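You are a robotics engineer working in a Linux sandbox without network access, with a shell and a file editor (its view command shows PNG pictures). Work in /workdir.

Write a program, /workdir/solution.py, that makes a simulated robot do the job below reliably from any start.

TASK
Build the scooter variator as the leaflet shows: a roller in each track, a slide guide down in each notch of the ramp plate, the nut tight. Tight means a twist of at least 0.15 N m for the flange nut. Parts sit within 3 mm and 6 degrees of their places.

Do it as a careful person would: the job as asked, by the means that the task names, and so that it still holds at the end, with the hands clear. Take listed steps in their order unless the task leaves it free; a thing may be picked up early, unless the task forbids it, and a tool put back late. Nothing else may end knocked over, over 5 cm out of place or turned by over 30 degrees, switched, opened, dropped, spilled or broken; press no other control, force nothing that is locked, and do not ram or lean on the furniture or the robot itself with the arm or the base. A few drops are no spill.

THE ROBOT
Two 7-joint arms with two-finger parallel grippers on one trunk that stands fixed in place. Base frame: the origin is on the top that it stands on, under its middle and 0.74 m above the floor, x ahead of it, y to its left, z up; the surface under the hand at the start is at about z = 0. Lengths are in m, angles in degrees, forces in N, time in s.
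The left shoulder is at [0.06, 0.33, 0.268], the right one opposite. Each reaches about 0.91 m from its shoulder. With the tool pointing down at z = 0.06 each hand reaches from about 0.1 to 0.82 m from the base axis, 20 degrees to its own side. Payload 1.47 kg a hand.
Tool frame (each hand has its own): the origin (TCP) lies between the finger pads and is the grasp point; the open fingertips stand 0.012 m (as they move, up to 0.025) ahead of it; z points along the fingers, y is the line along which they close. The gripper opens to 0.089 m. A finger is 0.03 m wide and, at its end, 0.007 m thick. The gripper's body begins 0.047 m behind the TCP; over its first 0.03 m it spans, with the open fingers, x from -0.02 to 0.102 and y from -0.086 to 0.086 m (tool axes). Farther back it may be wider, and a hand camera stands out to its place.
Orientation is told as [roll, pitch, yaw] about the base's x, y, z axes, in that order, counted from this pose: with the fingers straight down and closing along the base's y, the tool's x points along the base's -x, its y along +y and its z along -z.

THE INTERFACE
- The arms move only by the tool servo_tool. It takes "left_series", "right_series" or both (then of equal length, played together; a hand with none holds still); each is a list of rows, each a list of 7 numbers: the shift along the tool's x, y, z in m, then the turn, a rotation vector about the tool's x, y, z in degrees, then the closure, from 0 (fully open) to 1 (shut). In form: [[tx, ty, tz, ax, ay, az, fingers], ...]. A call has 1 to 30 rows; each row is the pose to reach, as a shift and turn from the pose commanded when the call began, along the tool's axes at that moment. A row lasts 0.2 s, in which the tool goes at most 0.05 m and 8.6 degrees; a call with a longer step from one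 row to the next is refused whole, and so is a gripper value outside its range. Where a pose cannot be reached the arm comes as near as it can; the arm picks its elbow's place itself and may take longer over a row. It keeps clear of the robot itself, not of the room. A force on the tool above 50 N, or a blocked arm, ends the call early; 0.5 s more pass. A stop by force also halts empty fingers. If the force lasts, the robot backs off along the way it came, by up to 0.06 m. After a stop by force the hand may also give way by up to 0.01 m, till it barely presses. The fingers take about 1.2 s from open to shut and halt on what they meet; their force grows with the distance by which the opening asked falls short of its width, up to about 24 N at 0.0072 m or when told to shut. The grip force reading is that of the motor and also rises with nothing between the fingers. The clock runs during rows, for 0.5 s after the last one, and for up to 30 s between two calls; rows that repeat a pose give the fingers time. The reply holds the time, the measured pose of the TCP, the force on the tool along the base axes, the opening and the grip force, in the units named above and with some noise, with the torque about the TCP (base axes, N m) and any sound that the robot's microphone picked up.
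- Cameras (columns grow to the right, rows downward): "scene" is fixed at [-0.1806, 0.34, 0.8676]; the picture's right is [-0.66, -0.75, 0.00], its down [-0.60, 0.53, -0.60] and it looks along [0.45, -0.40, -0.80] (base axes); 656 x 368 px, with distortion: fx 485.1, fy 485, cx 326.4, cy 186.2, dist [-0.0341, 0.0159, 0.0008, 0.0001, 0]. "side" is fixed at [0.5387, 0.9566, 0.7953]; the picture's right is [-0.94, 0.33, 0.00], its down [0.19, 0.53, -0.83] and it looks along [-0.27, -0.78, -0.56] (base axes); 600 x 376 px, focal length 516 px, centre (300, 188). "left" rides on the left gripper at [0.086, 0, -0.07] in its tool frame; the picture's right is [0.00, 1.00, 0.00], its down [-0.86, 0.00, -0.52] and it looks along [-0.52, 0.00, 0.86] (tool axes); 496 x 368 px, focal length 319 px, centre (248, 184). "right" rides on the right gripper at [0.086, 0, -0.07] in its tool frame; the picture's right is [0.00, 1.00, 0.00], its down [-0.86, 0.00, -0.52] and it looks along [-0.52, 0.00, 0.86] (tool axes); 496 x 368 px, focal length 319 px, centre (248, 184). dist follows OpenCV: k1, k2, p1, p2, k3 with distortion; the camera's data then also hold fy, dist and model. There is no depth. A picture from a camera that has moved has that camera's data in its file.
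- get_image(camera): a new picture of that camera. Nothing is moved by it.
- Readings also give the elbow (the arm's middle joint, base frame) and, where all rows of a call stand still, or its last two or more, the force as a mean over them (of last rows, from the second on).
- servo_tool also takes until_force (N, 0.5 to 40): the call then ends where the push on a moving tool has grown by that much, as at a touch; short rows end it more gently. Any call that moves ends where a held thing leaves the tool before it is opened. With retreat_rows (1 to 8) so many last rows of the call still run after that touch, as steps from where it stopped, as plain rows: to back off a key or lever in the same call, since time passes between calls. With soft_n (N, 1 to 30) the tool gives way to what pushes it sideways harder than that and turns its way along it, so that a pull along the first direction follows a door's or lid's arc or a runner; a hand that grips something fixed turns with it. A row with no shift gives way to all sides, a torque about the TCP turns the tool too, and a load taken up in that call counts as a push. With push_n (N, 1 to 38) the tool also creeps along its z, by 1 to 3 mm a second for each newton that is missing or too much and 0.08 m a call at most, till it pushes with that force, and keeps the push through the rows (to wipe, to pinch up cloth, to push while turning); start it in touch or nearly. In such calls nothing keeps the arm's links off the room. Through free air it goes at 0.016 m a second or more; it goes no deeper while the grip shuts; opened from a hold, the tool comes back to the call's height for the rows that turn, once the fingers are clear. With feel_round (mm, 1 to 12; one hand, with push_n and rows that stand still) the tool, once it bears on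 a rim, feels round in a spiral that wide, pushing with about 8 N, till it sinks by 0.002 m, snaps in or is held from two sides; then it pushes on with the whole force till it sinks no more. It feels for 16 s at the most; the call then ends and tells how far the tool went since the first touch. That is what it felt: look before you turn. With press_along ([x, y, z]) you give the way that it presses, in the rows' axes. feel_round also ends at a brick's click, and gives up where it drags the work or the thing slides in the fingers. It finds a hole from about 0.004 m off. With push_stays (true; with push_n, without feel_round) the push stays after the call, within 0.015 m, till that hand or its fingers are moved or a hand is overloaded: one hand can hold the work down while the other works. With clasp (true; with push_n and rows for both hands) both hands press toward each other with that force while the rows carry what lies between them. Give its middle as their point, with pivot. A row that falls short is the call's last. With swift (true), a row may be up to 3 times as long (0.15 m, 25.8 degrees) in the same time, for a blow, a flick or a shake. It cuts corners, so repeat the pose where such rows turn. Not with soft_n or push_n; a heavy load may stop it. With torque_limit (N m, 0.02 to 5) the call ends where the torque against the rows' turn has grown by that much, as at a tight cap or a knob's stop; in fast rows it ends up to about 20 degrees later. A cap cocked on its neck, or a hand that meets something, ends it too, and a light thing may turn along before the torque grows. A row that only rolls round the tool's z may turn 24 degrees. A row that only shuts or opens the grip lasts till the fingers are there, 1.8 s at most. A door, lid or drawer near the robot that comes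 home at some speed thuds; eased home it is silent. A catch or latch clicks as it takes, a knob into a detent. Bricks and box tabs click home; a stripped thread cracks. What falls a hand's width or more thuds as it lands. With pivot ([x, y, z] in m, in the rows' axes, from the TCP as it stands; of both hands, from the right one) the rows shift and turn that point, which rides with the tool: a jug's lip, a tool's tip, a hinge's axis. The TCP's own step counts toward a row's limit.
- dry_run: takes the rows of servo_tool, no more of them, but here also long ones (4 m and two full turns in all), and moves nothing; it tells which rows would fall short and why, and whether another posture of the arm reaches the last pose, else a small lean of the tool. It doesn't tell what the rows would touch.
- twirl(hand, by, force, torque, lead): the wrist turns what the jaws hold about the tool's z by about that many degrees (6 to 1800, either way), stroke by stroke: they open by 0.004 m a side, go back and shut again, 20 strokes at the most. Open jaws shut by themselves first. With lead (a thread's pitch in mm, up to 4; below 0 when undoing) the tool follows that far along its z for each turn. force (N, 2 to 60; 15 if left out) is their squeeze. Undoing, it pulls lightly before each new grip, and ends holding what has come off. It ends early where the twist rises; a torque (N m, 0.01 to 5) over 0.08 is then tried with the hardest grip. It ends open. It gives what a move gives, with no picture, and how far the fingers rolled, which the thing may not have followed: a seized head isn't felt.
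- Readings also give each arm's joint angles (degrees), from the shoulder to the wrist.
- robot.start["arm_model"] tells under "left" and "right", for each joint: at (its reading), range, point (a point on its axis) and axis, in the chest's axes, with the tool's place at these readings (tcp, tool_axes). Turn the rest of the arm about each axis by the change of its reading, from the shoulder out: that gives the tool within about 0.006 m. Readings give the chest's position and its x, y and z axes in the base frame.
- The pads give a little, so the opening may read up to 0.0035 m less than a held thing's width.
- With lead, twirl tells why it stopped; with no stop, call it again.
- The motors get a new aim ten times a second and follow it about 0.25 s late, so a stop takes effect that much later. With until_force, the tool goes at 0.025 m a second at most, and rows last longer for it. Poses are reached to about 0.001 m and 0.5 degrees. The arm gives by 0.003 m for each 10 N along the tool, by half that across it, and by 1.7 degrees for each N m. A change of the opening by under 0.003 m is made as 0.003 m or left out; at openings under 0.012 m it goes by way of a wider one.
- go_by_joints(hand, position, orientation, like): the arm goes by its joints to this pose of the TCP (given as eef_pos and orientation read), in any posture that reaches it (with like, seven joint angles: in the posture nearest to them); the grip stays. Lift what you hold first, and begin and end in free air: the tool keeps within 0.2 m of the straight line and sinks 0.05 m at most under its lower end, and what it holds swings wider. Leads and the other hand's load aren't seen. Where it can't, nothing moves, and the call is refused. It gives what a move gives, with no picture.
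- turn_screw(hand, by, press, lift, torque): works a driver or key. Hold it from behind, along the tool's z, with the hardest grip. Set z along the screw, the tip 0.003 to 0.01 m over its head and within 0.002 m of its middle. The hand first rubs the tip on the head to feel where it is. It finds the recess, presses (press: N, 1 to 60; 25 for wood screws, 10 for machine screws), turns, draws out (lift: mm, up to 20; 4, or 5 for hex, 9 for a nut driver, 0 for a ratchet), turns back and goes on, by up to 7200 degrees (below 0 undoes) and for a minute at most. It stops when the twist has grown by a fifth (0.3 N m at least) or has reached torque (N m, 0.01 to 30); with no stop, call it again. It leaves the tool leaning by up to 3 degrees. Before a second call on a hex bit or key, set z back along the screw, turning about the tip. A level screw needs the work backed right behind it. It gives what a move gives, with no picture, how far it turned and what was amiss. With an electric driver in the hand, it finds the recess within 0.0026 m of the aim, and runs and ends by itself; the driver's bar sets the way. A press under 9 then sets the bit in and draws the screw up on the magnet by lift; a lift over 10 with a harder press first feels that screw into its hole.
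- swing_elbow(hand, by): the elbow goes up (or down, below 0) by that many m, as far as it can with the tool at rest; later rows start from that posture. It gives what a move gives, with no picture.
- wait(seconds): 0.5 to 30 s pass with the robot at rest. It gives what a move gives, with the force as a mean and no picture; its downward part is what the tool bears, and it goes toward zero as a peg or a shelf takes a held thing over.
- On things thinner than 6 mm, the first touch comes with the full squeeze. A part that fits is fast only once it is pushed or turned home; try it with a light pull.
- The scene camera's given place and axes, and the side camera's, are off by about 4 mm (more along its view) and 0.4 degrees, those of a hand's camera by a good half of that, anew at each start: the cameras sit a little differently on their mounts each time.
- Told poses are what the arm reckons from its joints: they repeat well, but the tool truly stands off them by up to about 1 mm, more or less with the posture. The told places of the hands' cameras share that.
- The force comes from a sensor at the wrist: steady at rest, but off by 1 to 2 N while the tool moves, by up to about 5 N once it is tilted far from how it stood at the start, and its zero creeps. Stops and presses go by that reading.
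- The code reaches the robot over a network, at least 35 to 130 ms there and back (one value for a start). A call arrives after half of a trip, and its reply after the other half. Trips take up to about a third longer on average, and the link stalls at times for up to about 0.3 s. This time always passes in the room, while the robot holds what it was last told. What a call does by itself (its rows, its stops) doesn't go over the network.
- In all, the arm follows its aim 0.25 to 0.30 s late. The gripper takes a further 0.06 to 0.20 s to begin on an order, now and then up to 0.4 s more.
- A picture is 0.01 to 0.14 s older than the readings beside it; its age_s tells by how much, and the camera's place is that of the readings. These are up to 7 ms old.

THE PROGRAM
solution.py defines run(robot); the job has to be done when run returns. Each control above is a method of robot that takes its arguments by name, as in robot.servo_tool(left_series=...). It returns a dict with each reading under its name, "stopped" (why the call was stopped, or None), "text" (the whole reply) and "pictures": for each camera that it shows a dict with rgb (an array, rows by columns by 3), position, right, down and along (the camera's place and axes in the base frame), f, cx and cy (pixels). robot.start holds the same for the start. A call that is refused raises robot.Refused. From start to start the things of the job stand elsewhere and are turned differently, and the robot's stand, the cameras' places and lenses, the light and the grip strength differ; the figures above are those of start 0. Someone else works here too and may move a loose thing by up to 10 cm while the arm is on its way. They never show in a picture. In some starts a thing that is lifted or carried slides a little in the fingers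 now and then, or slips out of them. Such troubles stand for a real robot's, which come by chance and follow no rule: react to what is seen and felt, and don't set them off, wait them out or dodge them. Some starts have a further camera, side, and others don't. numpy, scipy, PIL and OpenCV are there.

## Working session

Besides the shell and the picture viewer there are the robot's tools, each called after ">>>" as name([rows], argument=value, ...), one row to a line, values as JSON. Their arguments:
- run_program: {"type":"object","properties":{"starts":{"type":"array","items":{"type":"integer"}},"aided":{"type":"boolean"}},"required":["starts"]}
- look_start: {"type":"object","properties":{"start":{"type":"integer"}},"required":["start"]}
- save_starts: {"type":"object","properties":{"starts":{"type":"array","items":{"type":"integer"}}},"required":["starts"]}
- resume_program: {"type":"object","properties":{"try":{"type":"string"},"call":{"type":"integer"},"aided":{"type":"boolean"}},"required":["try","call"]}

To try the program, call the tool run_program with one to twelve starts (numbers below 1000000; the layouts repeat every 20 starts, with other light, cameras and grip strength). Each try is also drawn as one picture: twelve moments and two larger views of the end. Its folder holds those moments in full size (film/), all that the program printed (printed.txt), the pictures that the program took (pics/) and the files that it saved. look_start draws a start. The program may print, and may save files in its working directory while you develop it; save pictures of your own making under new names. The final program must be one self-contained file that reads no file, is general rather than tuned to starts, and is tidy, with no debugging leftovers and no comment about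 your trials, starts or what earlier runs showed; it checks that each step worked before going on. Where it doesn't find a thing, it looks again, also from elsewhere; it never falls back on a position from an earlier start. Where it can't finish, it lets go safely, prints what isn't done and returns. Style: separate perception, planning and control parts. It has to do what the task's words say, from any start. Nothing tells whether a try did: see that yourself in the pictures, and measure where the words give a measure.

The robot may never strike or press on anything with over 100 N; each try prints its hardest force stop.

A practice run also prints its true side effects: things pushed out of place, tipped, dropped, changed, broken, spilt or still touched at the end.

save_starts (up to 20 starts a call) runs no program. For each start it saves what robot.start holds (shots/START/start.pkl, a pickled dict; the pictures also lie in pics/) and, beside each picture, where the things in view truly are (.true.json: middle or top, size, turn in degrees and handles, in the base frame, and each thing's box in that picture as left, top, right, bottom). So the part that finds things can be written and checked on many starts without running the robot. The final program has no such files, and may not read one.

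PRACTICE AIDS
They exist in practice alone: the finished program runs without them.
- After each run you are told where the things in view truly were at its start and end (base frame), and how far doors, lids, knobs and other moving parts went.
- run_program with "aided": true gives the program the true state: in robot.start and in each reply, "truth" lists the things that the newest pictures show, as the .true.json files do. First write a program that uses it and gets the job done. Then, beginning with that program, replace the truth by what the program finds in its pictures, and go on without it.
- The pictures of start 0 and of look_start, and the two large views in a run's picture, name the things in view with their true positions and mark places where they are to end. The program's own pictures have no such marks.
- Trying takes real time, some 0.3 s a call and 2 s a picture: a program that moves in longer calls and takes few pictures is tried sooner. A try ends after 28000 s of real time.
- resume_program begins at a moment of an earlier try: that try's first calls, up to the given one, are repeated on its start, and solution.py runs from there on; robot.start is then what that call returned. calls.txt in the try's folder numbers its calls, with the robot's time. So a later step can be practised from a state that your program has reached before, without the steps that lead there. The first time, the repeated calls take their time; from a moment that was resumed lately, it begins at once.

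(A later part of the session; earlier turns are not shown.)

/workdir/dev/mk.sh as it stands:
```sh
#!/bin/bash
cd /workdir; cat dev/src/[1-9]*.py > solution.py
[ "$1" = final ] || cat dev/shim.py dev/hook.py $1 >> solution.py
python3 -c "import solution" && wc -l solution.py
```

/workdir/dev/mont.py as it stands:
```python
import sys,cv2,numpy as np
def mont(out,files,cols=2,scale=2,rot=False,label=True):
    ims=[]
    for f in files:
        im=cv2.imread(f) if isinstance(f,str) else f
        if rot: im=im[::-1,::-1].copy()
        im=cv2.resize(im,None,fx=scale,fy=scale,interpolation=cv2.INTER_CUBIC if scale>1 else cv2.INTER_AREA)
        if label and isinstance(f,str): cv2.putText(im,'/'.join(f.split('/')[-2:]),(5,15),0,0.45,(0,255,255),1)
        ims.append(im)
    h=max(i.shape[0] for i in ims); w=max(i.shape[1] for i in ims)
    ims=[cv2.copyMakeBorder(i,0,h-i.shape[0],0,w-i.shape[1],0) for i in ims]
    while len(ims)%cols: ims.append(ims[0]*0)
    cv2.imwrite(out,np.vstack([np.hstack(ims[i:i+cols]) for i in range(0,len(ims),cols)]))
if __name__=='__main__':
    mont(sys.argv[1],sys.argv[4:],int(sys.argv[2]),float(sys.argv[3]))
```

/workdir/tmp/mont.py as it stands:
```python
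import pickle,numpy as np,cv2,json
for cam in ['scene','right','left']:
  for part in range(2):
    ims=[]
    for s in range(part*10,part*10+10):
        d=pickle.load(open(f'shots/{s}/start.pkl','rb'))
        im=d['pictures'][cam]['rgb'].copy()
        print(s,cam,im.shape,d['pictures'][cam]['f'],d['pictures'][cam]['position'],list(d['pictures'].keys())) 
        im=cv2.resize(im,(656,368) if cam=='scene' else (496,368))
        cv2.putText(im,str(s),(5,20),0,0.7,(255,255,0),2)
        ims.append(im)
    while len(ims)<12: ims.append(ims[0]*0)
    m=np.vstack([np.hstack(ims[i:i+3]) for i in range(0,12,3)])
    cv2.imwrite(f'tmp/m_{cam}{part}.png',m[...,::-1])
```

```bash
cd /workdir && cat dev/src/5_bench.py dev/src/6_plan.py
```

```text
def find_pulley(views):
    """The pulley's pose, by its red base; which side of the base is which stays open."""
    above = Overhead(views, (0.1, 0.65), (-0.5, 0.5))
    red = cv2.blur(np.minimum(3 * above.share("red", 0.008), 1), (74, 74))
    x, y = above.points(np.array([np.unravel_index(red.argmax(), red.shape)]))[0]
    pose = max((sweep(views, BASE, Pose.level(x, y, 0, yaw), 0.012) for yaw in range(-45, 45, 3)), key=second)[0]
    return max((refine(views, PULLEY, pose @ Pose.level(0, 0, 0, yaw), ON_TABLE)[:2] for yaw in (0, 90)), key=second)


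def face_ribs(views, pulley):
    """Of the pulley's pose and the one turned half round, that whose ribs show in the views."""
    poses = [pulley @ Pose.level(0, 0, 0, yaw) for yaw in (0, 180)]
    return max(poses, key=lambda pose: refine(views, RIB_SET, pose, freedoms([0.0002 * UP]), (1,))[1])


class Bench:
    """What is known of the table: the pulley, the loose parts, the built-in ones and what is in the way."""

    MAST = [post(np.zeros(2), 0.055, 0.08), block(rectangle(-0.09, 0.075, -0.03, 0.03), 0.125),
            block(rectangle(-0.2, 0.015, -0.02, 0.02), 1.0)]

    PULLEY_PARTS = [(rectangle(-0.074, 0.074, -0.074, 0.074), 0.010), (ring(0.063, 16), 0.031),
                    (ring(0.052, 16), 0.044), (ring(0.007, 8), 0.077),
                    *((rim, 0.056) for rim in repeated(rectangle(0.0505, 0.054, -0.0095, 0.0095), range(0, 360, 20))),
                    *((rib, 0.059) for rib in repeated(rectangle(0.043, 0.051, -0.0013, 0.0013), RIBS))]

    def __init__(self, feet):
        self.feet = [post(foot, 0.065, 0.015) for foot in feet]
        self.fixed, self.board, self.pulley = list(self.MAST), None, None
        self.loose, self.built, self.mistaken = [], {}, []

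    def obstacles(self):
        found = self.fixed + self.feet + [b for part in self.loose for b in part.blocks()]
        if self.board is not None:
            found.append(block(self.board, 0.010))
        if self.pulley:
            found += [block(placed(outline, self.pulley), top) for outline, top in self.PULLEY_PARTS]
            found += [b for (kind, _), pose in self.built.items() for b in Part(kind, self.pulley @ pose).blocks()]
        return found

    def assembly(self, pulley):
        """The pulley and what is built into it, as shapes with poses."""
        return [(PULLEY, pulley)] + [(kind.shape, pulley @ pose) for (kind, _), pose in self.built.items()]

    def open_seats(self, kind):
        return [i for i in range(len(kind.seats)) if (kind, i) not in self.built]

    def in_pulley(self, point):
        return flat_distance(point, self.pulley.p) < 0.052 and point[2] > 0.025

    def floor(self, kind, point):
        """Height of what a part at this point rests on."""
        if self.board is not None and gap([block(self.board, 1.0)], point * [1, 1, 0], 0.0) < 0:
            return 0.006 if kind is ROLLER else 0.009
        if self.in_pulley(point):
            return 0.053 if (PLATE, 0) in self.built else 0.044
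        return 0.008 * (np.abs(self.pulley.inward(point)[:2]).max() < 0.074)

    def update(self, views):
        """Takes stock anew from views that cover the table."""
        above = Overhead(views, (0.0, 0.9), (-0.8, 0.8), 0.004)
        bare = largest(ndimage.binary_opening(above.share("table", 0.0) > 0.2, np.ones((3, 3))))
        self.fixed = self.MAST + self._walls(above, bare)
        wood = largest(ndimage.binary_opening(above.share("wood", 0.009) * (self._room(above) > 0) > 0.3, np.ones((2, 2))))
        self.board = None
        if wood.sum() * above.step ** 2 > 0.004:
            self.board = hull(cv2.boxPoints(cv2.minAreaRect(above.points(np.argwhere(wood)).astype(np.float32))))
        self.loose, closer = [], Overhead(views, (0.04, 0.76), (-0.66, 0.6))
        for kind in (PLATE, ROLLER, NUT, SLEEVE, GUIDE):
            if self.open_seats(kind):
                self.loose += self.search(closer, kind)[:len(self.open_seats(kind))]
        labels, count = ndimage.label(~bare & (self._room(above, self.obstacles()) > 0.02) & (above.xs > 0.15)[:, None])
        for cells in (np.argwhere(labels == i + 1) for i in range(count)):
            if len(cells) * above.step ** 2 > 0.001:
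                self.fixed.append(block(hull(above.points(cells)), 0.08))

    def search(self, above, kind):
        """Parts of this kind on the table that aren't known yet, the likeliest first."""
        found = []
        taken = self.fixed + self.feet + [post(self.pulley.p, 0.052, 1.0)]
        taken += [b for part in self.loose for b in part.blocks()]
        taken += [post(place, 0.015, 1.0) for other, place in self.mistaken if other is kind]
        patches = [patch for radius, z in kind.patches for patch in above.patches(kind.colour, radius, z)]
        for strength, point in sorted(patches, key=itemgetter(0), reverse=True):
            if gap(taken, point * [1, 1, 0], 0.002) > 0 and len(found) < len(kind.seats) + 4:
                part = locate(above.views, kind, point, self.floor(kind, point), 0.005, 30)
                found.append((part, strength * part.score))
                taken.append(post(point, 0.8 * kind.shape.radius + 0.004, 1.0))
        return [part for part, merit in sorted(found, key=second, reverse=True) if merit > 0.04]

    def free_spots(self, near):
        """Places on the bare table with room round them, the nearest first."""
        spots = np.array(list(itertools.product(np.arange(0.2, 0.5, 0.025), np.arange(-0.4, 0.41, 0.025), [0.0])))
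        room = np.minimum(distances([o[o[:, 2] < 1] for o in self.obstacles()], spots), 0.09)
        order = np.argsort(np.linalg.norm(spots - near, axis=1) - 6 * room)
        return spots[order[room[order] > 0.055]]

    def _room(self, above, obstacles=None):
        """Map of the distance from each cell of the table to the nearest obstacle."""
        cells = np.stack(np.meshgrid(above.xs, above.ys, [0.0], indexing="ij"), -1)[:, :, 0]
        return np.array([distances(obstacles or self.fixed, row) for row in cells])

    @staticmethod
    def _walls(above, bare):
        """The walls round the table, and the leaflets, which lean back from where the bare top ends."""
        xs, ys = above.xs[bare.sum(1) > 10], above.ys[bare.sum(0) > 10]
        found = [np.array([[-1.0, 0, 0, -xs[-1]]]), np.array([[0, 1.0, 0, ys[0]]]), np.array([[0, -1.0, 0, -ys[-1]]])]
        fronts = np.where(bare, above.xs[:, None], 0).max(0)
        nx, _, nz = turn(-LEAFLET_SLOPE, "y") @ UP
        for y in np.arange(ys[0] + 0.02, ys[-1] - 0.02, 0.02):
            front = np.median(fronts[abs(above.ys - y) < 0.011])
            if front < xs[-1] - 0.03:
                found.append(np.array([[nx, 0, nz, nx * front], [0, 0, 1, LEAFLET_TOP],
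                                       [0, 1, 0, y + 0.025], [0, -1, 0, 0.025 - y]]))
        return found


# ======================================================================================
# Planning
# ======================================================================================

class Chain:
    """Kinematics of one arm, from the model that the robot tells at the start."""

    def __init__(self, start, hand):
        model, chest = start["arm_model"][hand], np.array(start["chest axes"])
        self.at = np.array(model["at"])
        self.low, self.high = np.array(model["range"]).T
        self.points = np.array(model["point"] + [model["tcp"]]) @ chest + start["chest position"]
        axes = np.array(model["axis"]) @ chest
        self.axes = axes / np.linalg.norm(axes, axis=1, keepdims=True)
        self.tool = Rotation.from_matrix((np.array(model["tool_axes"]) @ chest).T).as_matrix()
        self.shoulder = self.points[0]

    def forward(self, joints):
        """For rows of joint angles: the seven joints' points and the TCP, the joints' axes, the tool's axes."""
        joints = np.atleast_2d(joints)
        R = np.tile(np.eye(3), (len(joints), 1, 1))
        points, axes = [np.tile(self.shoulder, (len(joints), 1))], []
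        for j in range(7):
            axes.append(R @ self.axes[j])
            R = R @ Rotation.from_rotvec(np.outer(joints[:, j] - self.at[j], self.axes[j]), degrees=True).as_matrix()
            points.append(points[-1] + R @ (self.points[j + 1] - self.points[j]))
        return np.stack(points, 1), np.stack(axes, 1), R @ self.tool

    def pose(self, joints):
        points, _, R = self.forward(joints)
        return Pose(points[0, 7], R[0])

    def solve(self, pose, wrist=0.0):
        """Elbow-up joint angles for a tool pose with joint 5 at the angle wrist, or None."""
        bearing = azimuth(pose.p - self.shoulder) * np.sign(self.axes[0, 2])
        joints = np.array([bearing, -10, 0, 140, wrist, -30 if wrist else 50, 0])
        free = [0, 1, 2, 3, 5, 6] if pose.R[2, 2] < -0.99 else list(range(7))
        for count in range(40):
            points, axes, R = (a[0] for a in self.forward(joints))
            error = np.r_[pose.p - points[7], 0.2 * Rotation.from_matrix(pose.R @ R.T).as_rotvec()]
            if np.abs(error).max() < 1e-4:
                return joints if self.allows(joints) else None
            if count == 0:
                joints[6] = np.degrees(error[3:] @ axes[6] / 0.2)
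                continue
            slopes = np.c_[np.cross(axes, points[7] - points[:7]), 0.2 * axes][free]
            step = np.degrees(np.linalg.solve(slopes @ slopes.T + 1e-4 * np.eye(len(free)), slopes @ error))
            joints[free] += step / max(1, np.abs(step).max() / 15)
            joints[6] = wrap(joints[6])
        return None

    def allows(self, joints):
        return bool(np.all((joints > self.low + 3) & (joints < self.high - 3)))

    def balls(self, joints):
        """Centres (rows, n, 3) and radii of balls that cover the links."""
        points, axes, R = self.forward(joints)
        shoulder, elbow, wrist, tcp = points[:, 0], points[:, 3], points[:, 4], points[:, 7]
        centres = [shoulder + (elbow - shoulder) * t for t in (0.0, 0.35, 0.7)] + [elbow]
        centres += [elbow + (wrist - elbow) * t for t in (0.3, 0.6, 1.0)]
        centres += [tcp - R[:, :, 2] * z for z in (0.25, 0.18)]
        return np.stack(centres, 1), np.array([0.12, 0.09, 0.09, 0.11, 0.09, 0.09, 0.10, 0.055, 0.05])


def hand_balls(width):
    """Balls (x, y, z, radius in the tool frame) that cover the hand at this opening, with a margin."""
    tip, y = finger_reach(width), width / 2
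    half = [(x, y + 0.0035, tip - z, 0.005) for x in np.linspace(-0.0125, 0.0125, 5) for z in (0.005, 0.013, 0.024)]
    half += [(x, y + 0.008, tip - z, 0.007) for x in (-0.003, 0.003) for z in (0.015, 0.026)]
    half += [(0, y + 0.016, tip - 0.054, 0.024), (0, y + 0.034, tip - 0.078, 0.03), (0, 0.03, -0.105, 0.045)]
    half = np.array(half)
    rest = [(0.086, 0, -0.078, 0.034), (0.055, 0, -0.10, 0.025), (-0.04, 0, -0.135, 0.045), (0, 0, -0.15, 0.05)]
    return np.vstack([half, half * [1, -1, 1, 1], rest])


TABLE = np.array([[0.0, 0.0, 1.0, 0.0]])


class Planner:
    """Finds postures and joint routes for one arm that keep clear of the room and of the other arm."""

    WRISTS = (0.0, 165.0, -165.0)  # the turned-over wrist reaches close to the arm's own foot

    def __init__(self, chain, obstacles, other_arm):
        self.chain, self.obstacles, self.other_arm = chain, obstacles, other_arm
        self.side = np.sign(chain.shoulder[1])
        self.own_column = post(chain.shoulder, 0.05, 0.33)

    def clearance(self, joints, balls):
        """Least distance to anything, over rows of joint angles, with these balls round the hand."""
        points, _, R = self.chain.forward(joints)
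        links, link_radii = self.chain.balls(joints)
        hand = points[:, 7:] + balls[:, :3] @ R.transpose(0, 2, 1)
        obstacles, (others, other_radii) = self.obstacles() + [TABLE], self.other_arm()
        centres, radii = np.concatenate([links, hand], 1), np.r_[link_radii, balls[:, 3]]
        between = np.linalg.norm(centres[:, :, None] - others, axis=-1) - radii[:, None] - other_radii
        return min(gap(obstacles, links[:, 1:], link_radii[1:]), gap(obstacles + [self.own_column], hand, balls[:, 3]),
                   float(between.min()))

    def posture(self, poses, balls):
        """(clearance, joint angles at each pose) in the best of the wrist postures that reach them all."""
        best = (-np.inf, None)
        for wrist in self.WRISTS:
            joints = [self.chain.solve(poses[0], wrist)]
            joints += [self.chain.solve(pose, wrist) for pose in poses[1:] if joints[0] is not None]
            if all(q is not None for q in joints) and np.ptp([q[6] for q in joints]) < 90:
                joints = np.array(joints)
                between = np.vstack([np.linspace(a, b, 5) for a, b in zip(joints, np.vstack([joints[1:], joints[-1:]]))])
                best = max(best, (self.clearance(between, balls), joints), key=lambda option: option[0])
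                if wrist == 0:
                    break
        return best

    def route(self, start, goal, balls):
        """Joint angles to go through from start to goal, by the first way that is clear."""
        wanted = min(0.01, self.clearance(start, balls), self.clearance(goal, balls)) - 0.002
        best = (-np.inf, None)
        for stops in self._ways(start, goal):
            path = [start] + stops + [goal]
            samples = np.vstack([np.linspace(a, b, 2 + int(np.max(np.abs(b - a) / [2, 2, 4, 2, 6, 4, 8])))
                                 for a, b in zip(path, path[1:])])
            clear = self.clearance(samples, balls)
            if clear >= wanted:
                return path[1:]
            best = max(best, (clear, path[1:]), key=lambda option: option[0])
        return best[1] if best[0] > min(wanted, 0) - 0.005 else None

    def _ways(self, start, goal):
        yield []
        ends = [(q, min(self.WRISTS, key=lambda wrist: abs(wrist - q[4]))) for q in (start, goal)]
        poses = [self.chain.pose(q) for q in (start, goal)]
        hubs = [[pose.p + UP * rise for pose in poses] for rise in (0.04, 0.1)]
        for z, radius, angle in itertools.product((0.17, 0.28), (0.29, 0.35), (45, 20, 65, 0)):
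            hub = self.chain.shoulder * [1, 1, 0] + radius * heading(-self.side * angle) + UP * z
            hubs.append([hub, hub])
        for points in hubs:
            stops = []
            for point, (end, wrist) in zip(points, ends):
                facing = azimuth(point - self.chain.shoulder) + (0 if wrist else 180)
                stops.append(self.chain.solve(Pose.tool(*point, facing), wrist))
                if stops[-1] is not None:
                    stops[-1][6] = end[6]
            if all(q is not None for q in stops):
                yield stops


CARRY_HEIGHT = 0.087  # of the underside of what is carried: over the shaft's end
FINGER_PLAY = 0.006   # on each side of a part, as the fingers come down


@dataclass
class Grasp:
    arm: "Arm"
    tool: Pose
    joints: np.ndarray  # at the carrying height over it
    width: float
    play: float
    turning: float = 0.0  # by how much the part is then to be turned about the closing line


def carry_pose(tool, held, underside=CARRY_HEIGHT):
    """The tool pose straight above or below at which the held part's underside is at that height."""
    return tool.raised(underside - tool.outward(held.points)[:, 2].min())


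def in_hand(tool, part):
    return Part(part.kind, tool.inverse() @ part.pose)


def load_balls(held):
    """Balls in the tool frame that cover a held part."""
    points = held.points[::len(held.points) // 30]
    return np.c_[points, np.full(len(points), 0.003)]


def effort(arm, joints, clearance=1.0):
    """What speaks against a posture: the way there, a turned-over wrist, a joint's end, little room."""
    return (np.abs(joints - arm.joints).max() / 180 + (abs(joints[4]) > 90) + (abs(joints[6]) > 165)
            + 400 * max(0.008 - clearance, 0))


def handicap(arm, tool, part, hiding):
    """What speaks against a tool pose by a part: a long reach, or something between the part and the camera."""
    sight = np.linspace(part.pose.p, tool.outward(arm.eye), 30)
    return 3 * flat_distance(arm.chain.shoulder, tool.p) + 3 * (gap(hiding, sight, 0.004) < 0 < gap(hiding, sight[0], 0))


def plan_look(arms, part, hiding, yaws):
    """(arm, tool pose, joint angles) to look at the part from above, if possible from none of these yaws."""
    options, z = [], max(part.points[:, 2].max() + 0.07, 0.115)
    for arm, yaw, back in itertools.product(arms, range(0, 360, 30), (0.0, 0.05)):
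        tool = Pose.tool(*(part.pose.p - back * heading(yaw))[:2], z + back, yaw)
        if back == 0 or not options:
            clear, joints = arm.planner.posture([tool], hand_balls(0.03))
            if clear > 0.002:
                repeats = sum(abs(wrap(yaw - other)) < 50 for other in yaws)
                cost = effort(arm, joints[0], clear) + handicap(arm, tool, part, hiding) + repeats + 40 * back
                options.append((cost, arm, tool, joints[0]))
    return min(options, key=itemgetter(0))[1:] if options else None


def plan_seat(arm, held, seats):
    """(index, pose, joint angles above it) for the easiest of the seats, which maps indices to poses."""
    options, kind = [], held.kind
    balls = np.vstack([hand_balls(kind.width), load_balls(held)])
    for (index, seat), yaw in itertools.product(seats.items(), range(0, 360, kind.rests[0][1] or 30)):
        pose = Pose(seat.p, turn(yaw) @ seat.R)
        clear, joints = arm.planner.posture([carry_pose(pose @ held.pose.inverse(), held)], balls)
        if clear > 0:
            options.append((effort(arm, joints[0]) + (kind is NUT) * abs(joints[0][6]) / 30, index, pose, joints[0]))
    return min(options, key=itemgetter(0))[1:] if options else None


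def as_seated(tool, part):
    """The part in the tool frame, with the axes that it has in its seat."""
    along = part.pose.R[:, 2 if part.kind is ROLLER else 1]
    along, up = (-along if part.kind is ROLLER else along), part.up
    axes = np.array([np.cross(along, up), along, up]).T @ part.kind.rests[0][0]
    return in_hand(tool, Part(part.kind, Pose(part.pose.p, axes)))


def plan_grasp(arms, part, seats, hiding):
    """The easiest grasp from which the part can be put in its seat, or None."""
    kind, options = part.kind, []
    if part.lean > 30:
        return None
    for arm, closing, play in itertools.product(arms, kind.closings, (FINGER_PLAY, FINGER_PLAY / 2)):
        y, z = part.pose.R @ closing, -part.up
        tool = Pose(part.pose.p - z * (kind.grip + finger_reach(kind.width)), np.array([np.cross(y, z), y, z]).T)
        if play == FINGER_PLAY or len(options) < 2:
            above = carry_pose(tool, in_hand(tool, part))
            clear, joints = arm.planner.posture([above, tool], hand_balls(kind.width + 2 * play))
            if clear > -0.001:
                cost = effort(arm, joints[0], clear) + handicap(arm, tool.raised(0.03), part, hiding) + 2 * (play < FINGER_PLAY)
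                options.append((cost, Grasp(arm, tool, joints[0], kind.width, play)))
    for _, grasp in sorted(options, key=itemgetter(0)):
        if plan_seat(grasp.arm, as_seated(grasp.tool, part), seats[grasp.arm]):
            return grasp
    return None


def fingertip_depth(axes, width):
    """How far the lower corner of the fingers reaches below the TCP."""
    return 0.015 * abs(axes[2, 0]) - finger_reach(width) * axes[2, 2]


def pinch(part, axes, turning, play, obstacles):
    """(merit, tool pose, width) of the best place for pads with these axes on a part that is to be turned."""
    points = (part.points - part.pose.p) @ axes
    low, high = points[:, 1].min(), points[:, 1].max()
    width = high - low
    shifts = np.array(list(itertools.product(np.arange(-0.02, 0.021, 0.002), [(low + high) / 2],
                                             np.arange(-0.016, 0.013, 0.001) - finger_reach(width))))
    hold = 1.0
    for face in (points[points[:, 1] < low + 0.0005], points[points[:, 1] > high - 0.0005]):
        on_pad = face - shifts[:, None]
        inside = np.minimum(0.015 - abs(on_pad[..., 0]), finger_reach(width) - on_pad[..., 2])
        hold = np.minimum(hold, np.clip(inside / 0.004, 0, 1).mean(1))
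    after = axes @ turn(turning, "y")
    drop = fingertip_depth(after, width) - shifts @ after[2] + (points @ after[2]).min()
    merit = 10 * np.minimum(hold, 0.4) - 200 * np.maximum(drop, 0) - 30 * abs(shifts[:, 0])
    balls = hand_balls(width + 2 * play)
    good = np.flatnonzero(hold > 0.12)
    centres = part.pose.p + (shifts[good, None] + balls[:, :3]) @ axes.T
    room = (distances(obstacles, centres) - balls[:, 3]).min(1, initial=1.0)
    good = good[(room > 0) & (centres[..., 2] - balls[:, 3] > 0.0015).all(1)]
    if len(good) == 0 or width + 2 * play > 0.085:
        return -np.inf, None, width
    best = good[merit[good].argmax()]
    return merit[best], Pose(part.pose.p + axes @ shifts[best], axes), width


def plan_turn(arms, part, obstacles):
    """A grasp to turn the part toward the way it's built in, or at least to move it to more room; or None."""
    options = []
    nearby = [o for o in obstacles if gap([o], part.pose.p, 0) < 0.15] + [TABLE]
    for closing in ALL_ROUND[::6 if part.kind is GUIDE else 2] + [UP, -UP]:
        y = part.pose.R @ closing
        if abs(y[2]) > 0.3:
            continue
        ups = [part.pose.R @ up for up in part.kind.ups if abs(up @ closing) < 0.1]
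        angles = [np.degrees(np.arctan2(np.cross(up, UP) @ y, up[2])) for up in ups]
        turnings = {0} | {round(np.clip(a, -most, most)) for a in angles for most in (90, 78) if abs(a) > 30}
        for turning, play in itertools.product(turnings, (FINGER_PLAY, FINGER_PLAY / 2)):
            axes = Pose.tool(0, 0, 0, azimuth(y) - 90, 0.12 * abs(turning) - turning / 2).R
            merit, tool, width = pinch(part, axes, turning, play, nearby)
            if tool:
                options.append((merit + abs(turning) / 12 + 300 * play - 5 * abs(y[2]), tool, width, play, turning))
    for _, tool, width, play, turning in sorted(options, key=itemgetter(0), reverse=True):
        for arm in sorted(arms, key=lambda arm: abs(flat_distance(arm.chain.shoulder, tool.p) - 0.4)):
            clear, joints = arm.planner.posture([carry_pose(tool, in_hand(tool, part)), tool], hand_balls(width + 2 * play))
            if clear > -0.001:
                return Grasp(arm, tool, joints[0], width, play, turning)
    return None


def plan_set_down(arm, held, axes, spots):
    """(tool pose, joint angles above it) to lay the held part on one of the spots, with the tool leaning like axes."""
    balls = hand_balls(arm.width + 0.01)
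    for spot in spots[:40]:
        options = []
        for yaw in range(0, 360, 30):
            R = turn(yaw) @ axes
            tool = carry_pose(Pose(spot - R @ held.pose.p, R), held, 0.0005)
            tool = tool.at_height(max(tool.p[2], fingertip_depth(R, arm.width) + 0.001))
            clear, joints = arm.planner.posture([carry_pose(tool, held), tool], balls)
            if clear > -0.0005:
                options.append((effort(arm, joints[0]), tool, joints[0]))
        if options:
            return min(options, key=itemgetter(0))[1:]
    return None
```

```bash
cd /workdir && cat dev/src/7_arm.py dev/src/8_job.py; cat dev/shim.py dev/hook.py dev/dbg.py
```

```text
# ======================================================================================
# Control
# ======================================================================================

FULL_OPENING = 0.089


class Setback(Exception):
    """A step did not work out, and may be tried again."""


class Lost(Setback):
    """A part isn't where it was thought to be."""


class Arm:
    """One arm with its gripper and its camera."""

    def __init__(self, robot, hand, obstacles):
        self.robot, self.hand, self.reading = robot, hand, robot.start
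        self.chain = Chain(robot.start, hand)
        self.planner = Planner(self.chain, obstacles, lambda: self.partner.balls())
        self.partner, self.mount, self.held, self.held_width = None, Pose.level(0, 0, 0), None, 0.0
        self.aim, self.opening = self.pose, FULL_OPENING
        self.eye = self.pose.inward(np.array(robot.start["pictures"][hand]["position"]))

    def read(self, name):
        return np.array(self.reading[f"{self.hand}_{name}"], float)

    @property
    def pose(self):
        return Pose(self.read("eef_pos"), turn(self.read("orientation"), "xyz") @ DOWN)

    @property
    def joints(self):
        return self.read("joint angles")

    @property
    def width(self):
        return float(self.read("gripper_width"))

    def hand_balls(self):
        return np.vstack([hand_balls(self.width), load_balls(self.held)]) if self.held else hand_balls(self.width)

    def hold(self, held):
        """Notes the part that is now between the fingers, with its pose in the tool frame."""
        self.held, self.held_width = held, self.width

    def check_hold(self):
        if self.width < 0.005:
            raise Lost(f"the {self.held.kind.name} slipped out of the fingers")

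    def balls(self):
        (links,), radii = self.chain.balls(self.joints)
        hand = self.hand_balls()
        return np.vstack([links, self.pose.outward(hand[:, :3])]), np.r_[radii, hand[:, 3]]

    def look(self, blocks=()):
        picture = self.robot.get_image(camera=self.hand)["pictures"][self.hand]
        return View(picture, self.mount, [(finger_shape(self.width), self.pose), *blocks])

    def travel(self, pose, joints=None):
        """Goes through free air to the pose, by the joints, so that the elbow stays up."""
        if joints is None:
            clear, found = self.planner.posture([pose], self.hand_balls())
            if clear < -0.005:
                raise Setback(f"the {self.hand} hand has no room at {pose.p.round(2)}")
            joints = found[0]
        route = self.planner.route(self.joints, joints, self.hand_balls())
        if route is None:
            raise Setback(f"the {self.hand} arm has no free way to {pose.p.round(2)}")
        for stop in route:
            legs = 1 + int(abs(stop[4] - self.joints[4]) // 20) * (abs(stop[4] - self.joints[4]) > 60)
            for between in np.linspace(self.joints, stop, legs + 1)[1:-1]:
                self._go(between)
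            self._go(stop, pose if stop is route[-1] else None)

    def _go(self, joints, pose=None, splits=3):
        pose = pose or self.chain.pose(joints)
        try:
            self.reading = self.robot.go_by_joints(
                hand=self.hand, position=pose.p.tolist(), like=joints.tolist(),
                orientation=Rotation.from_matrix(pose.R @ DOWN).as_euler("xyz", degrees=True).tolist())
        except self.robot.Refused as refusal:
            if not splits:
                raise Setback(f"the {self.hand} arm cannot go on: {refusal}") from None
            self._go((self.joints + joints) / 2, None, splits - 1)
            self._go(joints, pose, splits - 1)
            return
        self.aim = pose
        if self.reading["stopped"]:
            self.aim = self.pose
            raise Setback(self.reading["stopped"])

    def move(self, pose, step=0.03, **guards):
        """Goes straight to the pose.  Returns why it stopped early, or None."""
        shift = self.aim.inward(pose.p)
        twist = Rotation.from_matrix(self.aim.R.T @ pose.R).as_rotvec(degrees=True)
        count = int(np.clip(np.ceil(max(np.linalg.norm(shift) / step, np.linalg.norm(twist) / 8)), 1, 29))
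        rows = [[*(shift * i / count).tolist(), *(twist * i / count).tolist(), self._closure()]
                for i in (*range(1, count + 1), count)]
        self.reading = self.robot.servo_tool(**{f"{self.hand}_series": rows}, **guards)
        if guards.keys() - {"until_force"} or self.reading["stopped"] and self.pose.inward(pose.p) @ shift < -1e-6:
            self.aim = self.pose
        elif self.reading["stopped"]:
            done = self.aim.inward(self.pose.p) @ shift / max(shift @ shift, 1e-12)
            self.aim = self.aim @ Pose(shift * done, Rotation.from_rotvec(twist * done, degrees=True).as_matrix())
        else:
            self.aim = pose
        return self.reading["stopped"]

    def _closure(self):
        return float(np.clip(1 - self.opening / FULL_OPENING, 0, 1))

    def fingers(self, opening):
        """Sets the opening; 0 grips."""
        if opening != self.opening:
            self.opening = opening
            self.reading = self.robot.servo_tool(**{f"{self.hand}_series": [[0.0] * 6 + [self._closure()]]})


class Job:
    """The steps of the leaflet."""

    # kind: height of the part's underside as it goes in, lowest height of the fingertips, force that ends the way down
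    WAY_IN = {SLEEVE: (0.079, 0.046, 5), ROLLER: (0.061, 0.0485, 4), PLATE: (0.079, 0.053, 5),
              GUIDE: (0.061, 0.0555, 8), NUT: (0.079, 0.070, 4)}

    def __init__(self, robot):
        self.robot = robot
        self.arms = [Arm(robot, hand, lambda: self.bench.obstacles()) for hand in ("left", "right")]
        self.arms[0].partner, self.arms[1].partner = self.arms[::-1]
        self.bench = Bench([arm.chain.shoulder for arm in self.arms])
        self.pulley = {}  # as each arm sees it

    # ---- looking about ----

    def survey(self):
        views = {}
        for arm in self.arms:
            self.park(arm)
        for arm in self.arms:
            side = arm.planner.side
            views[arm] = []
            for x, y, yaw in ((0.33, 0.32, 90), (0.28, 0.13, 0), (0.33, 0.36, -110)):
                arm.travel(Pose.tool(x, side * y, 0.32, side * yaw))
                views[arm].append(arm.look())
        everything = sum(views.values(), [])
        if not self.pulley:
            self.bench.pulley, score = find_pulley(everything)
            for arm in self.arms:
                self.calibrate(arm)
                self.park(arm)
                for view in views[arm]:
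                    view.camera = view.told @ arm.mount
        for view in everything:
            view.blocks += self.bench.assembly(self.bench.pulley)
        self.bench.update(everything)

    def calibrate(self, arm):
        centre = self.bench.pulley.p
        views = []
        for yaw in azimuth(centre - arm.chain.shoulder) + np.array([45, 135, 225, 315]):
            arm.travel(Pose.tool(*centre[:2], 0.135, yaw))
            views.append(arm.look())
        pulley, score, arm.mount = calibrate(views, self.bench.pulley)
        self.pulley[arm] = self.bench.pulley = face_ribs(views, pulley)

    def rise(self, arm, z=0.115):
        if arm.aim.p[2] < z - 0.002:
            arm.move(arm.aim.at_height(z))

    def park(self, arm):
        side = arm.planner.side
        home = Pose.tool(0.33, side * 0.36, 0.32, -110 * side)
        if np.linalg.norm(arm.aim.p - home.p) > 0.01:
            self.rise(arm)
            arm.travel(home)

    def bring(self, arm, pose, joints=None):
        """Takes the other arm out of the way, then this one to the pose."""
        self.park(arm.partner)
        self.rise(arm)
        arm.travel(pose, joints)

    def seats(self, arm, kind):
        return {i: self.pulley[arm] @ kind.seats[i] for i in self.bench.open_seats(kind)}

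    # ---- taking a part ----

    def examine(self, part):
        """Looks at the part from close by.  Returns it as seen, and a grasp with the hand just over it, or None."""
        kind, views, yaws, arm = part.kind, [], [], None
        hiding = [post(self.bench.pulley.p, 0.056, 0.06)]
        for _ in range(6):
            grasp = plan_grasp(self.arms, part, {each: self.seats(each, kind) for each in self.arms}, hiding)
            if len(views) > 1 and (grasp is None or grasp.arm is arm and self.is_over(grasp)):
                return part, grasp
            if grasp and views:
                arm = grasp.arm
                self.hover(grasp, part)
            else:
                plan = plan_look(self.arms, part, hiding, yaws + [grasp.tool.yaw] if grasp else yaws)
                if plan is None:
                    raise Setback(f"no hand gets near the {kind.name}")
                arm = plan[0]
                self.bring(*plan)
                arm.fingers(kind.width + 2 * FINGER_PLAY)
            views.append(arm.look(self.bench.assembly(self.pulley[arm])))
            yaws.append(arm.aim.yaw)
            floor = self.bench.floor(kind, part.pose.p)
            part = settle(views[-1], locate(views[-2:] if len(views) < 3 else [views[0], views[-1]], kind, part.pose.p, floor), floor)
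            if part.score < 0.2:
                raise Lost(f"the {kind.name} isn't where it was")
        raise Setback(f"the {kind.name} doesn't look the same twice")

    def is_over(self, grasp):
        aim = grasp.arm.aim
        return (flat_distance(grasp.tool.p, aim.p) < 0.008 and abs(wrap(grasp.tool.yaw - aim.yaw)) < 12
                and aim.p[2] - grasp.tool.p[2] < 0.05)

    def hover(self, grasp, part):
        """Brings the open fingers just over the part."""
        arm, tool = grasp.arm, grasp.tool
        self.bring(arm, carry_pose(tool, in_hand(tool, part)), grasp.joints)
        arm.fingers(grasp.width + 2 * grasp.play)
        if arm.move(tool.at_height(part.points[:, 2].max() + 0.02 + fingertip_depth(tool.R, grasp.width)), until_force=8):
            raise Lost(f"something is in the way over the {part.kind.name}")

    def take(self, grasp, part):
        """From just over the part: grips it and lifts it."""
        arm, tool, kind = grasp.arm, grasp.tool, part.kind
        arm.fingers(grasp.width + 2 * grasp.play)
        arm.move(tool.at_height(part.points[:, 2].max() + 0.007 + fingertip_depth(tool.R, grasp.width)))
        if arm.move(tool, until_force=6) and arm.pose.p[2] > tool.p[2] + 0.002:
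            raise Lost(f"the fingers met something by the {kind.name}")
        arm.fingers(0)
        if abs(arm.width - grasp.width) > 0.0035:
            arm.fingers(grasp.width + 2 * grasp.play)
            raise Lost(f"the fingers missed the {kind.name}")
        held = in_hand(Pose(arm.pose.p + tool.R[:, 1] * (tool.R[:, 1] @ (tool.p - arm.pose.p)), tool.R), part)
        arm.hold(held)
        arm.move(carry_pose(arm.aim, held), **({"until_force": 15} if self.bench.in_pulley(part.pose.p) else {}))
        arm.check_hold()

    def set_aside(self, arm, turning=0.0):
        """Lays what the hand holds on a free spot of the table, turned by so much about the closing line."""
        plan = plan_set_down(arm, arm.held, arm.aim.R @ turn(turning, "y"), self.bench.free_spots(arm.aim.p))
        if plan is None:
            raise Setback(f"there is no room to put the {arm.held.kind.name} down")
        (tool, joints), held = plan, arm.held
        self.bring(arm, carry_pose(tool, held), joints)
        arm.check_hold()
        arm.move(tool.raised(0.015))
        arm.move(tool, until_force=4)
        part = Part(held.kind, arm.pose @ held.pose)
        self.release(arm, 0.01)
        return part

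    def fetch(self, kind):
        """Gets a part of this kind into a hand, the right way up.  Returns the arm."""
        parts = [part for part in self.bench.loose if part.kind is kind]
        if not parts:
            raise Lost(f"no {kind.name} is in sight")
        part = max(parts, key=lambda part: part.score + self.bench.in_pulley(part.pose.p))
        self.bench.loose.remove(part)
        for _ in range(6):
            part, grasp = self.examine(part)
            if grasp:
                self.take(grasp, part)
                grasp.arm.hold(as_seated(grasp.arm.pose, Part(kind, grasp.arm.pose @ grasp.arm.held.pose)))
                return grasp.arm
            grasp = plan_turn(self.arms, part, self.bench.obstacles())
            if grasp is None:
                raise Setback(f"no hand can take the {kind.name}")
            self.hover(grasp, part)
            self.take(grasp, part)
            part = self.set_aside(grasp.arm, grasp.turning)
        raise Setback(f"the {kind.name} won't stand the right way up")

    # ---- building it in ----

    def line_up(self, arm, entry):
        """Brings the held part over a seat, its underside at the height entry.  Returns the seat's index and tool pose."""
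        held, kind = arm.held, arm.held.kind
        plan = plan_seat(arm, held, self.seats(arm, kind))
        if plan is None:
            raise Setback(f"the {kind.name} can't be brought to its place")
        index, seat, joints = plan
        tool = seat @ held.pose.inverse()
        arm.travel(carry_pose(tool, held, max(CARRY_HEIGHT, entry + 0.02)), joints)
        arm.move(carry_pose(tool, held, entry + 0.008))
        arm.check_hold()
        view = arm.look()
        seen = refit_held(view, held, arm.pose)
        view.blocks.append((kind.shape, arm.pose @ seen.pose))
        view.blocks += self.bench.assembly(self.pulley[arm])[1:]
        pulley = refine([view], PULLEY, self.pulley[arm], freedoms(0.001 * np.eye(3)[:2], [0.1 * UP]))[0]
        seat = pulley @ self.pulley[arm].inverse() @ seat
        if kind is GUIDE:
            view.blocks = view.blocks[:2] + [(PULLEY, pulley)]
            plate = refine([view], PLATE.shape, pulley @ PLATE.seats[0], freedoms(0.001 * np.eye(3)[:2], [2 * UP]))[0]
            off = wrap(plate.yaw - (pulley @ PLATE.seats[0]).yaw, 120)
            seat = Pose(plate.p * [1, 1, 0], turn(np.clip(off, -1, 1)) @ pulley.R) @ pulley.inverse() @ seat
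        goal = seat @ seen.pose.inverse()
        arm.move(carry_pose(goal, seen, entry))
        return index, goal

    def release(self, arm, opening=0.006):
        arm.fingers(arm.width + opening)
        arm.hold(None)
        self.rise(arm, 0.135)

    def audit(self, arm, kind):
        """Looks into the pulley from two sides, and notes which seats of this kind are filled."""
        pulley, views = self.pulley[arm], []
        for key in [key for key in self.bench.built if key[0] is kind]:
            del self.bench.built[key]
        start = arm.aim.yaw if abs(arm.joints[6]) < 165 else azimuth(pulley.p - arm.chain.shoulder) + 180
        for yaw in (start, start - 80 * np.sign(arm.joints[6] or 1) * arm.chain.axes[6, 2]):
            self.bring(arm, Pose.tool(*(pulley.p + 0.02 * heading(yaw))[:2], 0.135, yaw))
            views.append(arm.look(self.bench.assembly(pulley)))
        for index, seat in enumerate(kind.seats):
            part = refit_seated(views, kind, pulley @ seat)
            pose = pulley.inverse() @ part.pose
            if part.score > 0.15 and np.linalg.norm(pose.p - seat.p) < 0.0025:
                self.bench.built[kind, index] = seat

    def build(self, kind):
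        arm = self.fetch(kind)
        entry, lowest_tips, force = self.WAY_IN[kind]
        index, goal = self.line_up(arm, entry)
        arm.move(goal.at_height(lowest_tips + finger_reach(kind.width)), until_force=force)
        if kind is NUT:
            for _ in range(5):
                arm.reading = self.robot.twirl(hand=arm.hand, by=1080, force=15, torque=0.3, lead=1.25)
                if arm.reading["stopped"]:
                    break
            arm.aim, arm.opening = arm.pose, arm.width
        self.release(arm)
        self.audit(arm, kind)
        if (kind, index) not in self.bench.built:
            raise Lost(f"the {kind.name} isn't in its place")

    def run(self):
        self.survey()
        for kind in KINDS:
            for attempt in range(len(kind.seats) + 3):
                if not self.bench.open_seats(kind):
                    break
                try:
                    self.build(kind)
                except Setback as setback:
                    print(setback)
                    for arm in self.arms:
                        if arm.held and arm.width > 0.005:
                            self.rise(arm, 0.135)
                            self.set_aside(arm)
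                        arm.hold(None)
                    self.survey()
            else:
                if self.bench.open_seats(kind):
                    return
        for arm in self.arms:
            self.park(arm)


def run(robot):
    Job(robot).run()


# ---- development only ----
import pickle as _pickle, time as _time
class Logged:
    def __init__(s,robot): s.r=robot; s.start=robot.start; s.Refused=robot.Refused; s.last=robot.start; s.n=0; s.f=open('log.txt','w'); s.tag=''; s.calls=0
    def __getattr__(s,name):
        def call(**kw):
            s.calls+=1
            try: o=getattr(s.r,name)(**kw)
            except s.r.Refused as e:
                s.f.write(f'{s.calls} {name} REFUSED {e} {kw}\n'); s.f.flush(); raise
            if name=='get_image':
                s.n+=1; c=kw['camera']; P=dict(o['pictures'][c]); P['rgb']=cv2.imencode('.png',P['rgb'])[1]
                _pickle.dump(dict(P=P,cam=c,tag=s.tag,truth=o.get('truth'),reading={k:v for k,v in s.last.items() if k not in('pictures','text')}),open(f'v{s.n:03d}.pkl','wb'))
                s.f.write(f'{s.calls} picture {s.n} {c} {s.tag}\n')
            elif name!='dry_run':
                s.last=o; h=kw.get('hand') or ('left' if 'left_series' in kw else 'right')
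                extra={k:v for k,v in kw.items() if k not in('hand','like','position','orientation') and 'series' not in k}
                s.f.write(f"{s.calls} t={o['t']} {name[:5]} {h[0]} {o[h+'_eef_pos']} {o[h+'_orientation']} F{o[h+'_wrist_force']} w={o[h+'_gripper_width']} J{np.round(o[h+'_joint angles']).astype(int).tolist()} {extra or ''} {o.get('fingers rolled','')} {o['stopped'] or ''}\n")
            s.f.flush(); return o
        return call
_run=run
def _fmt(p): return f"{(p.p*1e3).round(1).tolist()} {Rotation.from_matrix(p.R).as_euler('xyz',degrees=True).round(1).tolist()}"
def run(robot):
    robot=Logged(robot); G=globals()
    def say(*a): robot.f.write('   # '+' '.join(map(str,a))+'\n'); robot.f.flush()
    def hook(name,fn):
        old=G[name]
        def new(*a,**k):
            r=old(*a,**k)
            try: fn(r,*a,**k)
            except Exception as e: say('hook',name,repr(e))
            return r
        G[name]=new
    def rel(a,b): return f"d{((a.p-b.p)*1e3).round(1).tolist()} r{Rotation.from_matrix(a.R@b.R.T).as_rotvec(degrees=True).round(1).tolist()}"
    hook('locate',lambda r,views,kind,*a,**k: len(views)<3 and say('locate',kind.name,_fmt(r.pose),round(r.score,2)))
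    hook('refit_held',lambda r,view,held,*a: say('held',held.kind.name,(held.pose.p*1e3).round(1),rel(r.pose,held.pose),round(r.score,2)))
    hook('refit_seated',lambda r,views,kind,seat,*a: say('seated',kind.name,rel(seat.inverse()@r.pose,Pose.level(0,0,0)),round(r.score,2)))
    hook('calibrate',lambda r,*a: say('calib',_fmt(r[0]),round(r[1],2)))
    G['print']=lambda *a: (say('PRINT',*a),__builtins__['print'](*a) if isinstance(__builtins__,dict) else __builtins__.print(*a))
    def tagged(cls,name):
        old=getattr(cls,name)
        def new(self,*a,**k):
            before=robot.tag; robot.tag=name+''.join(' '+getattr(x,'kind',x).name for x in a if isinstance(x,(Kind,Part)))
            try: return old(self,*a,**k)
            finally: robot.tag=before
        setattr(cls,name,new)
    for n in [n for n in vars(Job) if not n.startswith('_') and callable(vars(Job)[n]) and not isinstance(vars(Job)[n],staticmethod)]: tagged(Job,n)
    om=Arm.move
    def move(self,pose,*a,**k):
        r=om(self,pose,*a,**k); say('off',((self.pose.p-pose.p)*1e3).round(1).tolist()); return r
    Arm.move=move
    ou=Bench.update
    def update(self,*a,**k):
        ou(self,*a,**k); say('loose',[(p.kind.name[:6],(p.pose.p*1e3).round().astype(int).tolist(),round(p.score,2)) for p in self.loose])
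    Bench.update=update
    _run(robot)
import sys,os,glob,pickle,time,numpy as np,cv2
sys.path.insert(0,'/workdir/dev')
from mont import mont
np.set_printoptions(precision=4,suppress=True,linewidth=170)
for _f in sorted(glob.glob('/workdir/dev/src/[1-8]*.py')): exec(compile(open(_f).read(),_f,'exec'))
def toolpose(o,h): return Pose(np.array(o[h+'_eef_pos']),Rotation.from_euler('xyz',o[h+'_orientation'],degrees=True).as_matrix()@DOWN)
def draw(view,things,scale=2,crop=None,gain=1):
    im=cv2.resize(np.clip(view.rgb[...,::-1]*float(gain),0,255).astype(np.uint8),None,fx=scale,fy=scale,interpolation=cv2.INTER_CUBIC); al=[]
    for shape,pose in things:
        px=view.edges(shape,pose)[1]; al.append(px)
        for u in (px+0.5)*scale-0.5: cv2.circle(im,tuple((u*16).astype(int)),14,(0,0,255),-1,cv2.LINE_AA,4)
    if crop:
        c=((np.vstack(al).mean(0) if len(np.vstack(al)) else view.centre)*scale).astype(int)+crop; im=cv2.copyMakeBorder(im,crop,crop,crop,crop,0); c=np.clip(c,crop,[im.shape[1]-crop,im.shape[0]-crop]); im=im[c[1]-crop:c[1]+crop,c[0]-crop:c[0]+crop].copy()
    return im
def label(im,t): cv2.putText(im,str(t),(4,14),0,0.45,(0,255,255),1); return im
def load(f,mount=None):
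    d=pickle.load(open(f,'rb')); P=dict(d['P']); P['rgb']=cv2.imdecode(P['rgb'],1); h=d['cam']; b=[]
    if h in('left','right'): b=[(finger_shape(d['reading'][h+'_gripper_width']),toolpose(d['reading'],h))]
    v=View(P,mount.get(h) if isinstance(mount,dict) else mount,b); v.tool=b[0][1] if b else None; v.tag=d['tag']; v.truth=d['truth']; v.hand=h; v.name=f; v.reading=d['reading']; return v
def loadall(d,tag='',mount=None): return [v for v in (load(f,mount) for f in sorted(glob.glob(d+'/v*.pkl'))) if v.tag.startswith(tag)]
def sheet(V,out='tmp/a.png',cols=4,scale=1): mont(out,[label(np.ascontiguousarray(v.rgb[:368,:496,::-1]),v.name[5:]+' '+v.tag) for v in V],cols,scale)
KIND={'steel sleeve':'sleeve','roller weight':'roller','ramp plate':'plate','slide guide':'guide','flange nut':'nut'}
KD={'sleeve':SLEEVE,'roller':ROLLER,'plate':PLATE,'guide':GUIDE,'nut':NUT}; SH={k:v.shape for k,v in KD.items()}
def truepose(t):
    k=KIND[t['name']]; p=Pose.level(*t['centre'],t['yaw'])
    if k=='roller' and t['tilt']>45: p=Pose(p.p,p.R@turn(90,'x'))
    return p
def truths(V):
    T={}
    for v in V:
        for t in v.truth or []:
            if t['name'] in KIND: T[(t['name'],tuple(t['centre']))]=(KIND[t['name']],truepose(t))
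    return list(T.values())
RUNS=sorted(glob.glob('/workdir/runs/01[234]_*'))
def cal(d):
    c=pickle.load(open('/workdir/tmp/cal.pkl','rb'))[d]; return {h:Pose(*c[h][:2]) for h in c},{h:Pose(*c[h][2:]) for h in c}
```

View /workdir/start0/pics/000_scene.png

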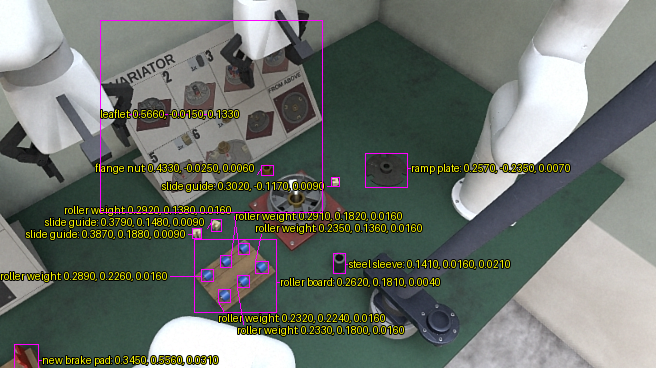

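```bash
cd /workdir && cp solution.py tmp/solution_015.py && dev/mk.sh && cat dev/mont.py dev/inhand.py && ls runs/015_start0 | head -20 && cat tmp/t.py | head -40; ls start0/pics; cat start0/pics/000_scene.true.json 2>/dev/null | head -60
```

```text
1485 solution.py
import sys,cv2,numpy as np
def mont(out,files,cols=2,scale=2,rot=False,label=True):
    ims=[]
    for f in files:
        im=cv2.imread(f) if isinstance(f,str) else f
        if rot: im=im[::-1,::-1].copy()
        im=cv2.resize(im,None,fx=scale,fy=scale,interpolation=cv2.INTER_CUBIC if scale>1 else cv2.INTER_AREA)
        if label and isinstance(f,str): cv2.putText(im,'/'.join(f.split('/')[-2:]),(5,15),0,0.45,(0,255,255),1)
        ims.append(im)
    h=max(i.shape[0] for i in ims); w=max(i.shape[1] for i in ims)
    ims=[cv2.copyMakeBorder(i,0,h-i.shape[0],0,w-i.shape[1],0) for i in ims]
    while len(ims)%cols: ims.append(ims[0]*0)
    cv2.imwrite(out,np.vstack([np.hstack(ims[i:i+cols]) for i in range(0,len(ims),cols)]))
if __name__=='__main__':
    mont(sys.argv[1],sys.argv[4:],int(sys.argv[2]),float(sys.argv[3]))
exec(open('dev/dbg.py').read())
for d in sys.argv[1:]:
    out=[]
    for f in sorted(glob.glob(d+'/v*.pkl')):
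        D=pickle.load(open(f,'rb'))
        if not D['tag'].startswith(('pick','line_up')): continue
        T=toolpose(D['reading'],D['cam']); tip=T.outward(np.array([0,0,0.025]))
        c=[t for t in D['truth'] if t['name'] in KIND and np.linalg.norm(t['centre']-tip)<0.02]
        for t in c:
            q=T.inward(np.array(t['centre']))*1e3; k=KD[KIND[t['name']]]
            out.append(f"{D['tag'][0]}{k.name[:5]}({q[0]:.1f},{q[2]-1e3*(k.grip+finger_reach(k.width)):.1f},t{t['tilt']})")
    print(d,' '.join(out))
calls.txt
film
film.png
log.txt
pics
printed.txt
solution.py
v001.pkl
v002.pkl
v003.pkl
v004.pkl
v005.pkl
v006.pkl
v007.pkl
v008.pkl
v009.pkl
v010.pkl
v011.pkl
v012.pkl
v013.pkl
exec(open('dev/dbg.py').read())
def runcal(d):
    P,M={}, {}
    for h in('left','right'):
        V=[v for v in loadall(d,'calib') if v.hand==h]; P[h],s,M[h]=calibrate(V,Pose.level(*V[0].tool.p[:2],0,0))
    return P,M
for d,nb in (('runs/015_start12',5),('runs/015_start14',0),('runs/013_start2',0),('runs/014_start19',0)):
    P,M=runcal(d); V=[v for v in loadall(d,'survey',M) if v.hand!='scene'][-6:]
    B=Bench([np.array([0.06,0.33]),np.array([0.06,-0.33])]); B.pulley=P['left']
    for i in range(nb): B.built[ROLLER,i]=ROLLER.seats[i]; B.built[SLEEVE,0]=SLEEVE.seats[0]
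    for v in V: v.blocks+=B.assembly(B.pulley)
    t0=time.time(); B.update(V); print(d,time.time()-t0,[(p.kind.name[:6],(p.pose.p*1e3).round().astype(int).tolist(),round(p.lean),round(p.score,2)) for p in B.loose])
000_left.json
000_left.png
000_right.json
000_right.png
000_scene.json
000_scene.png
000_side.json
000_side.png
```

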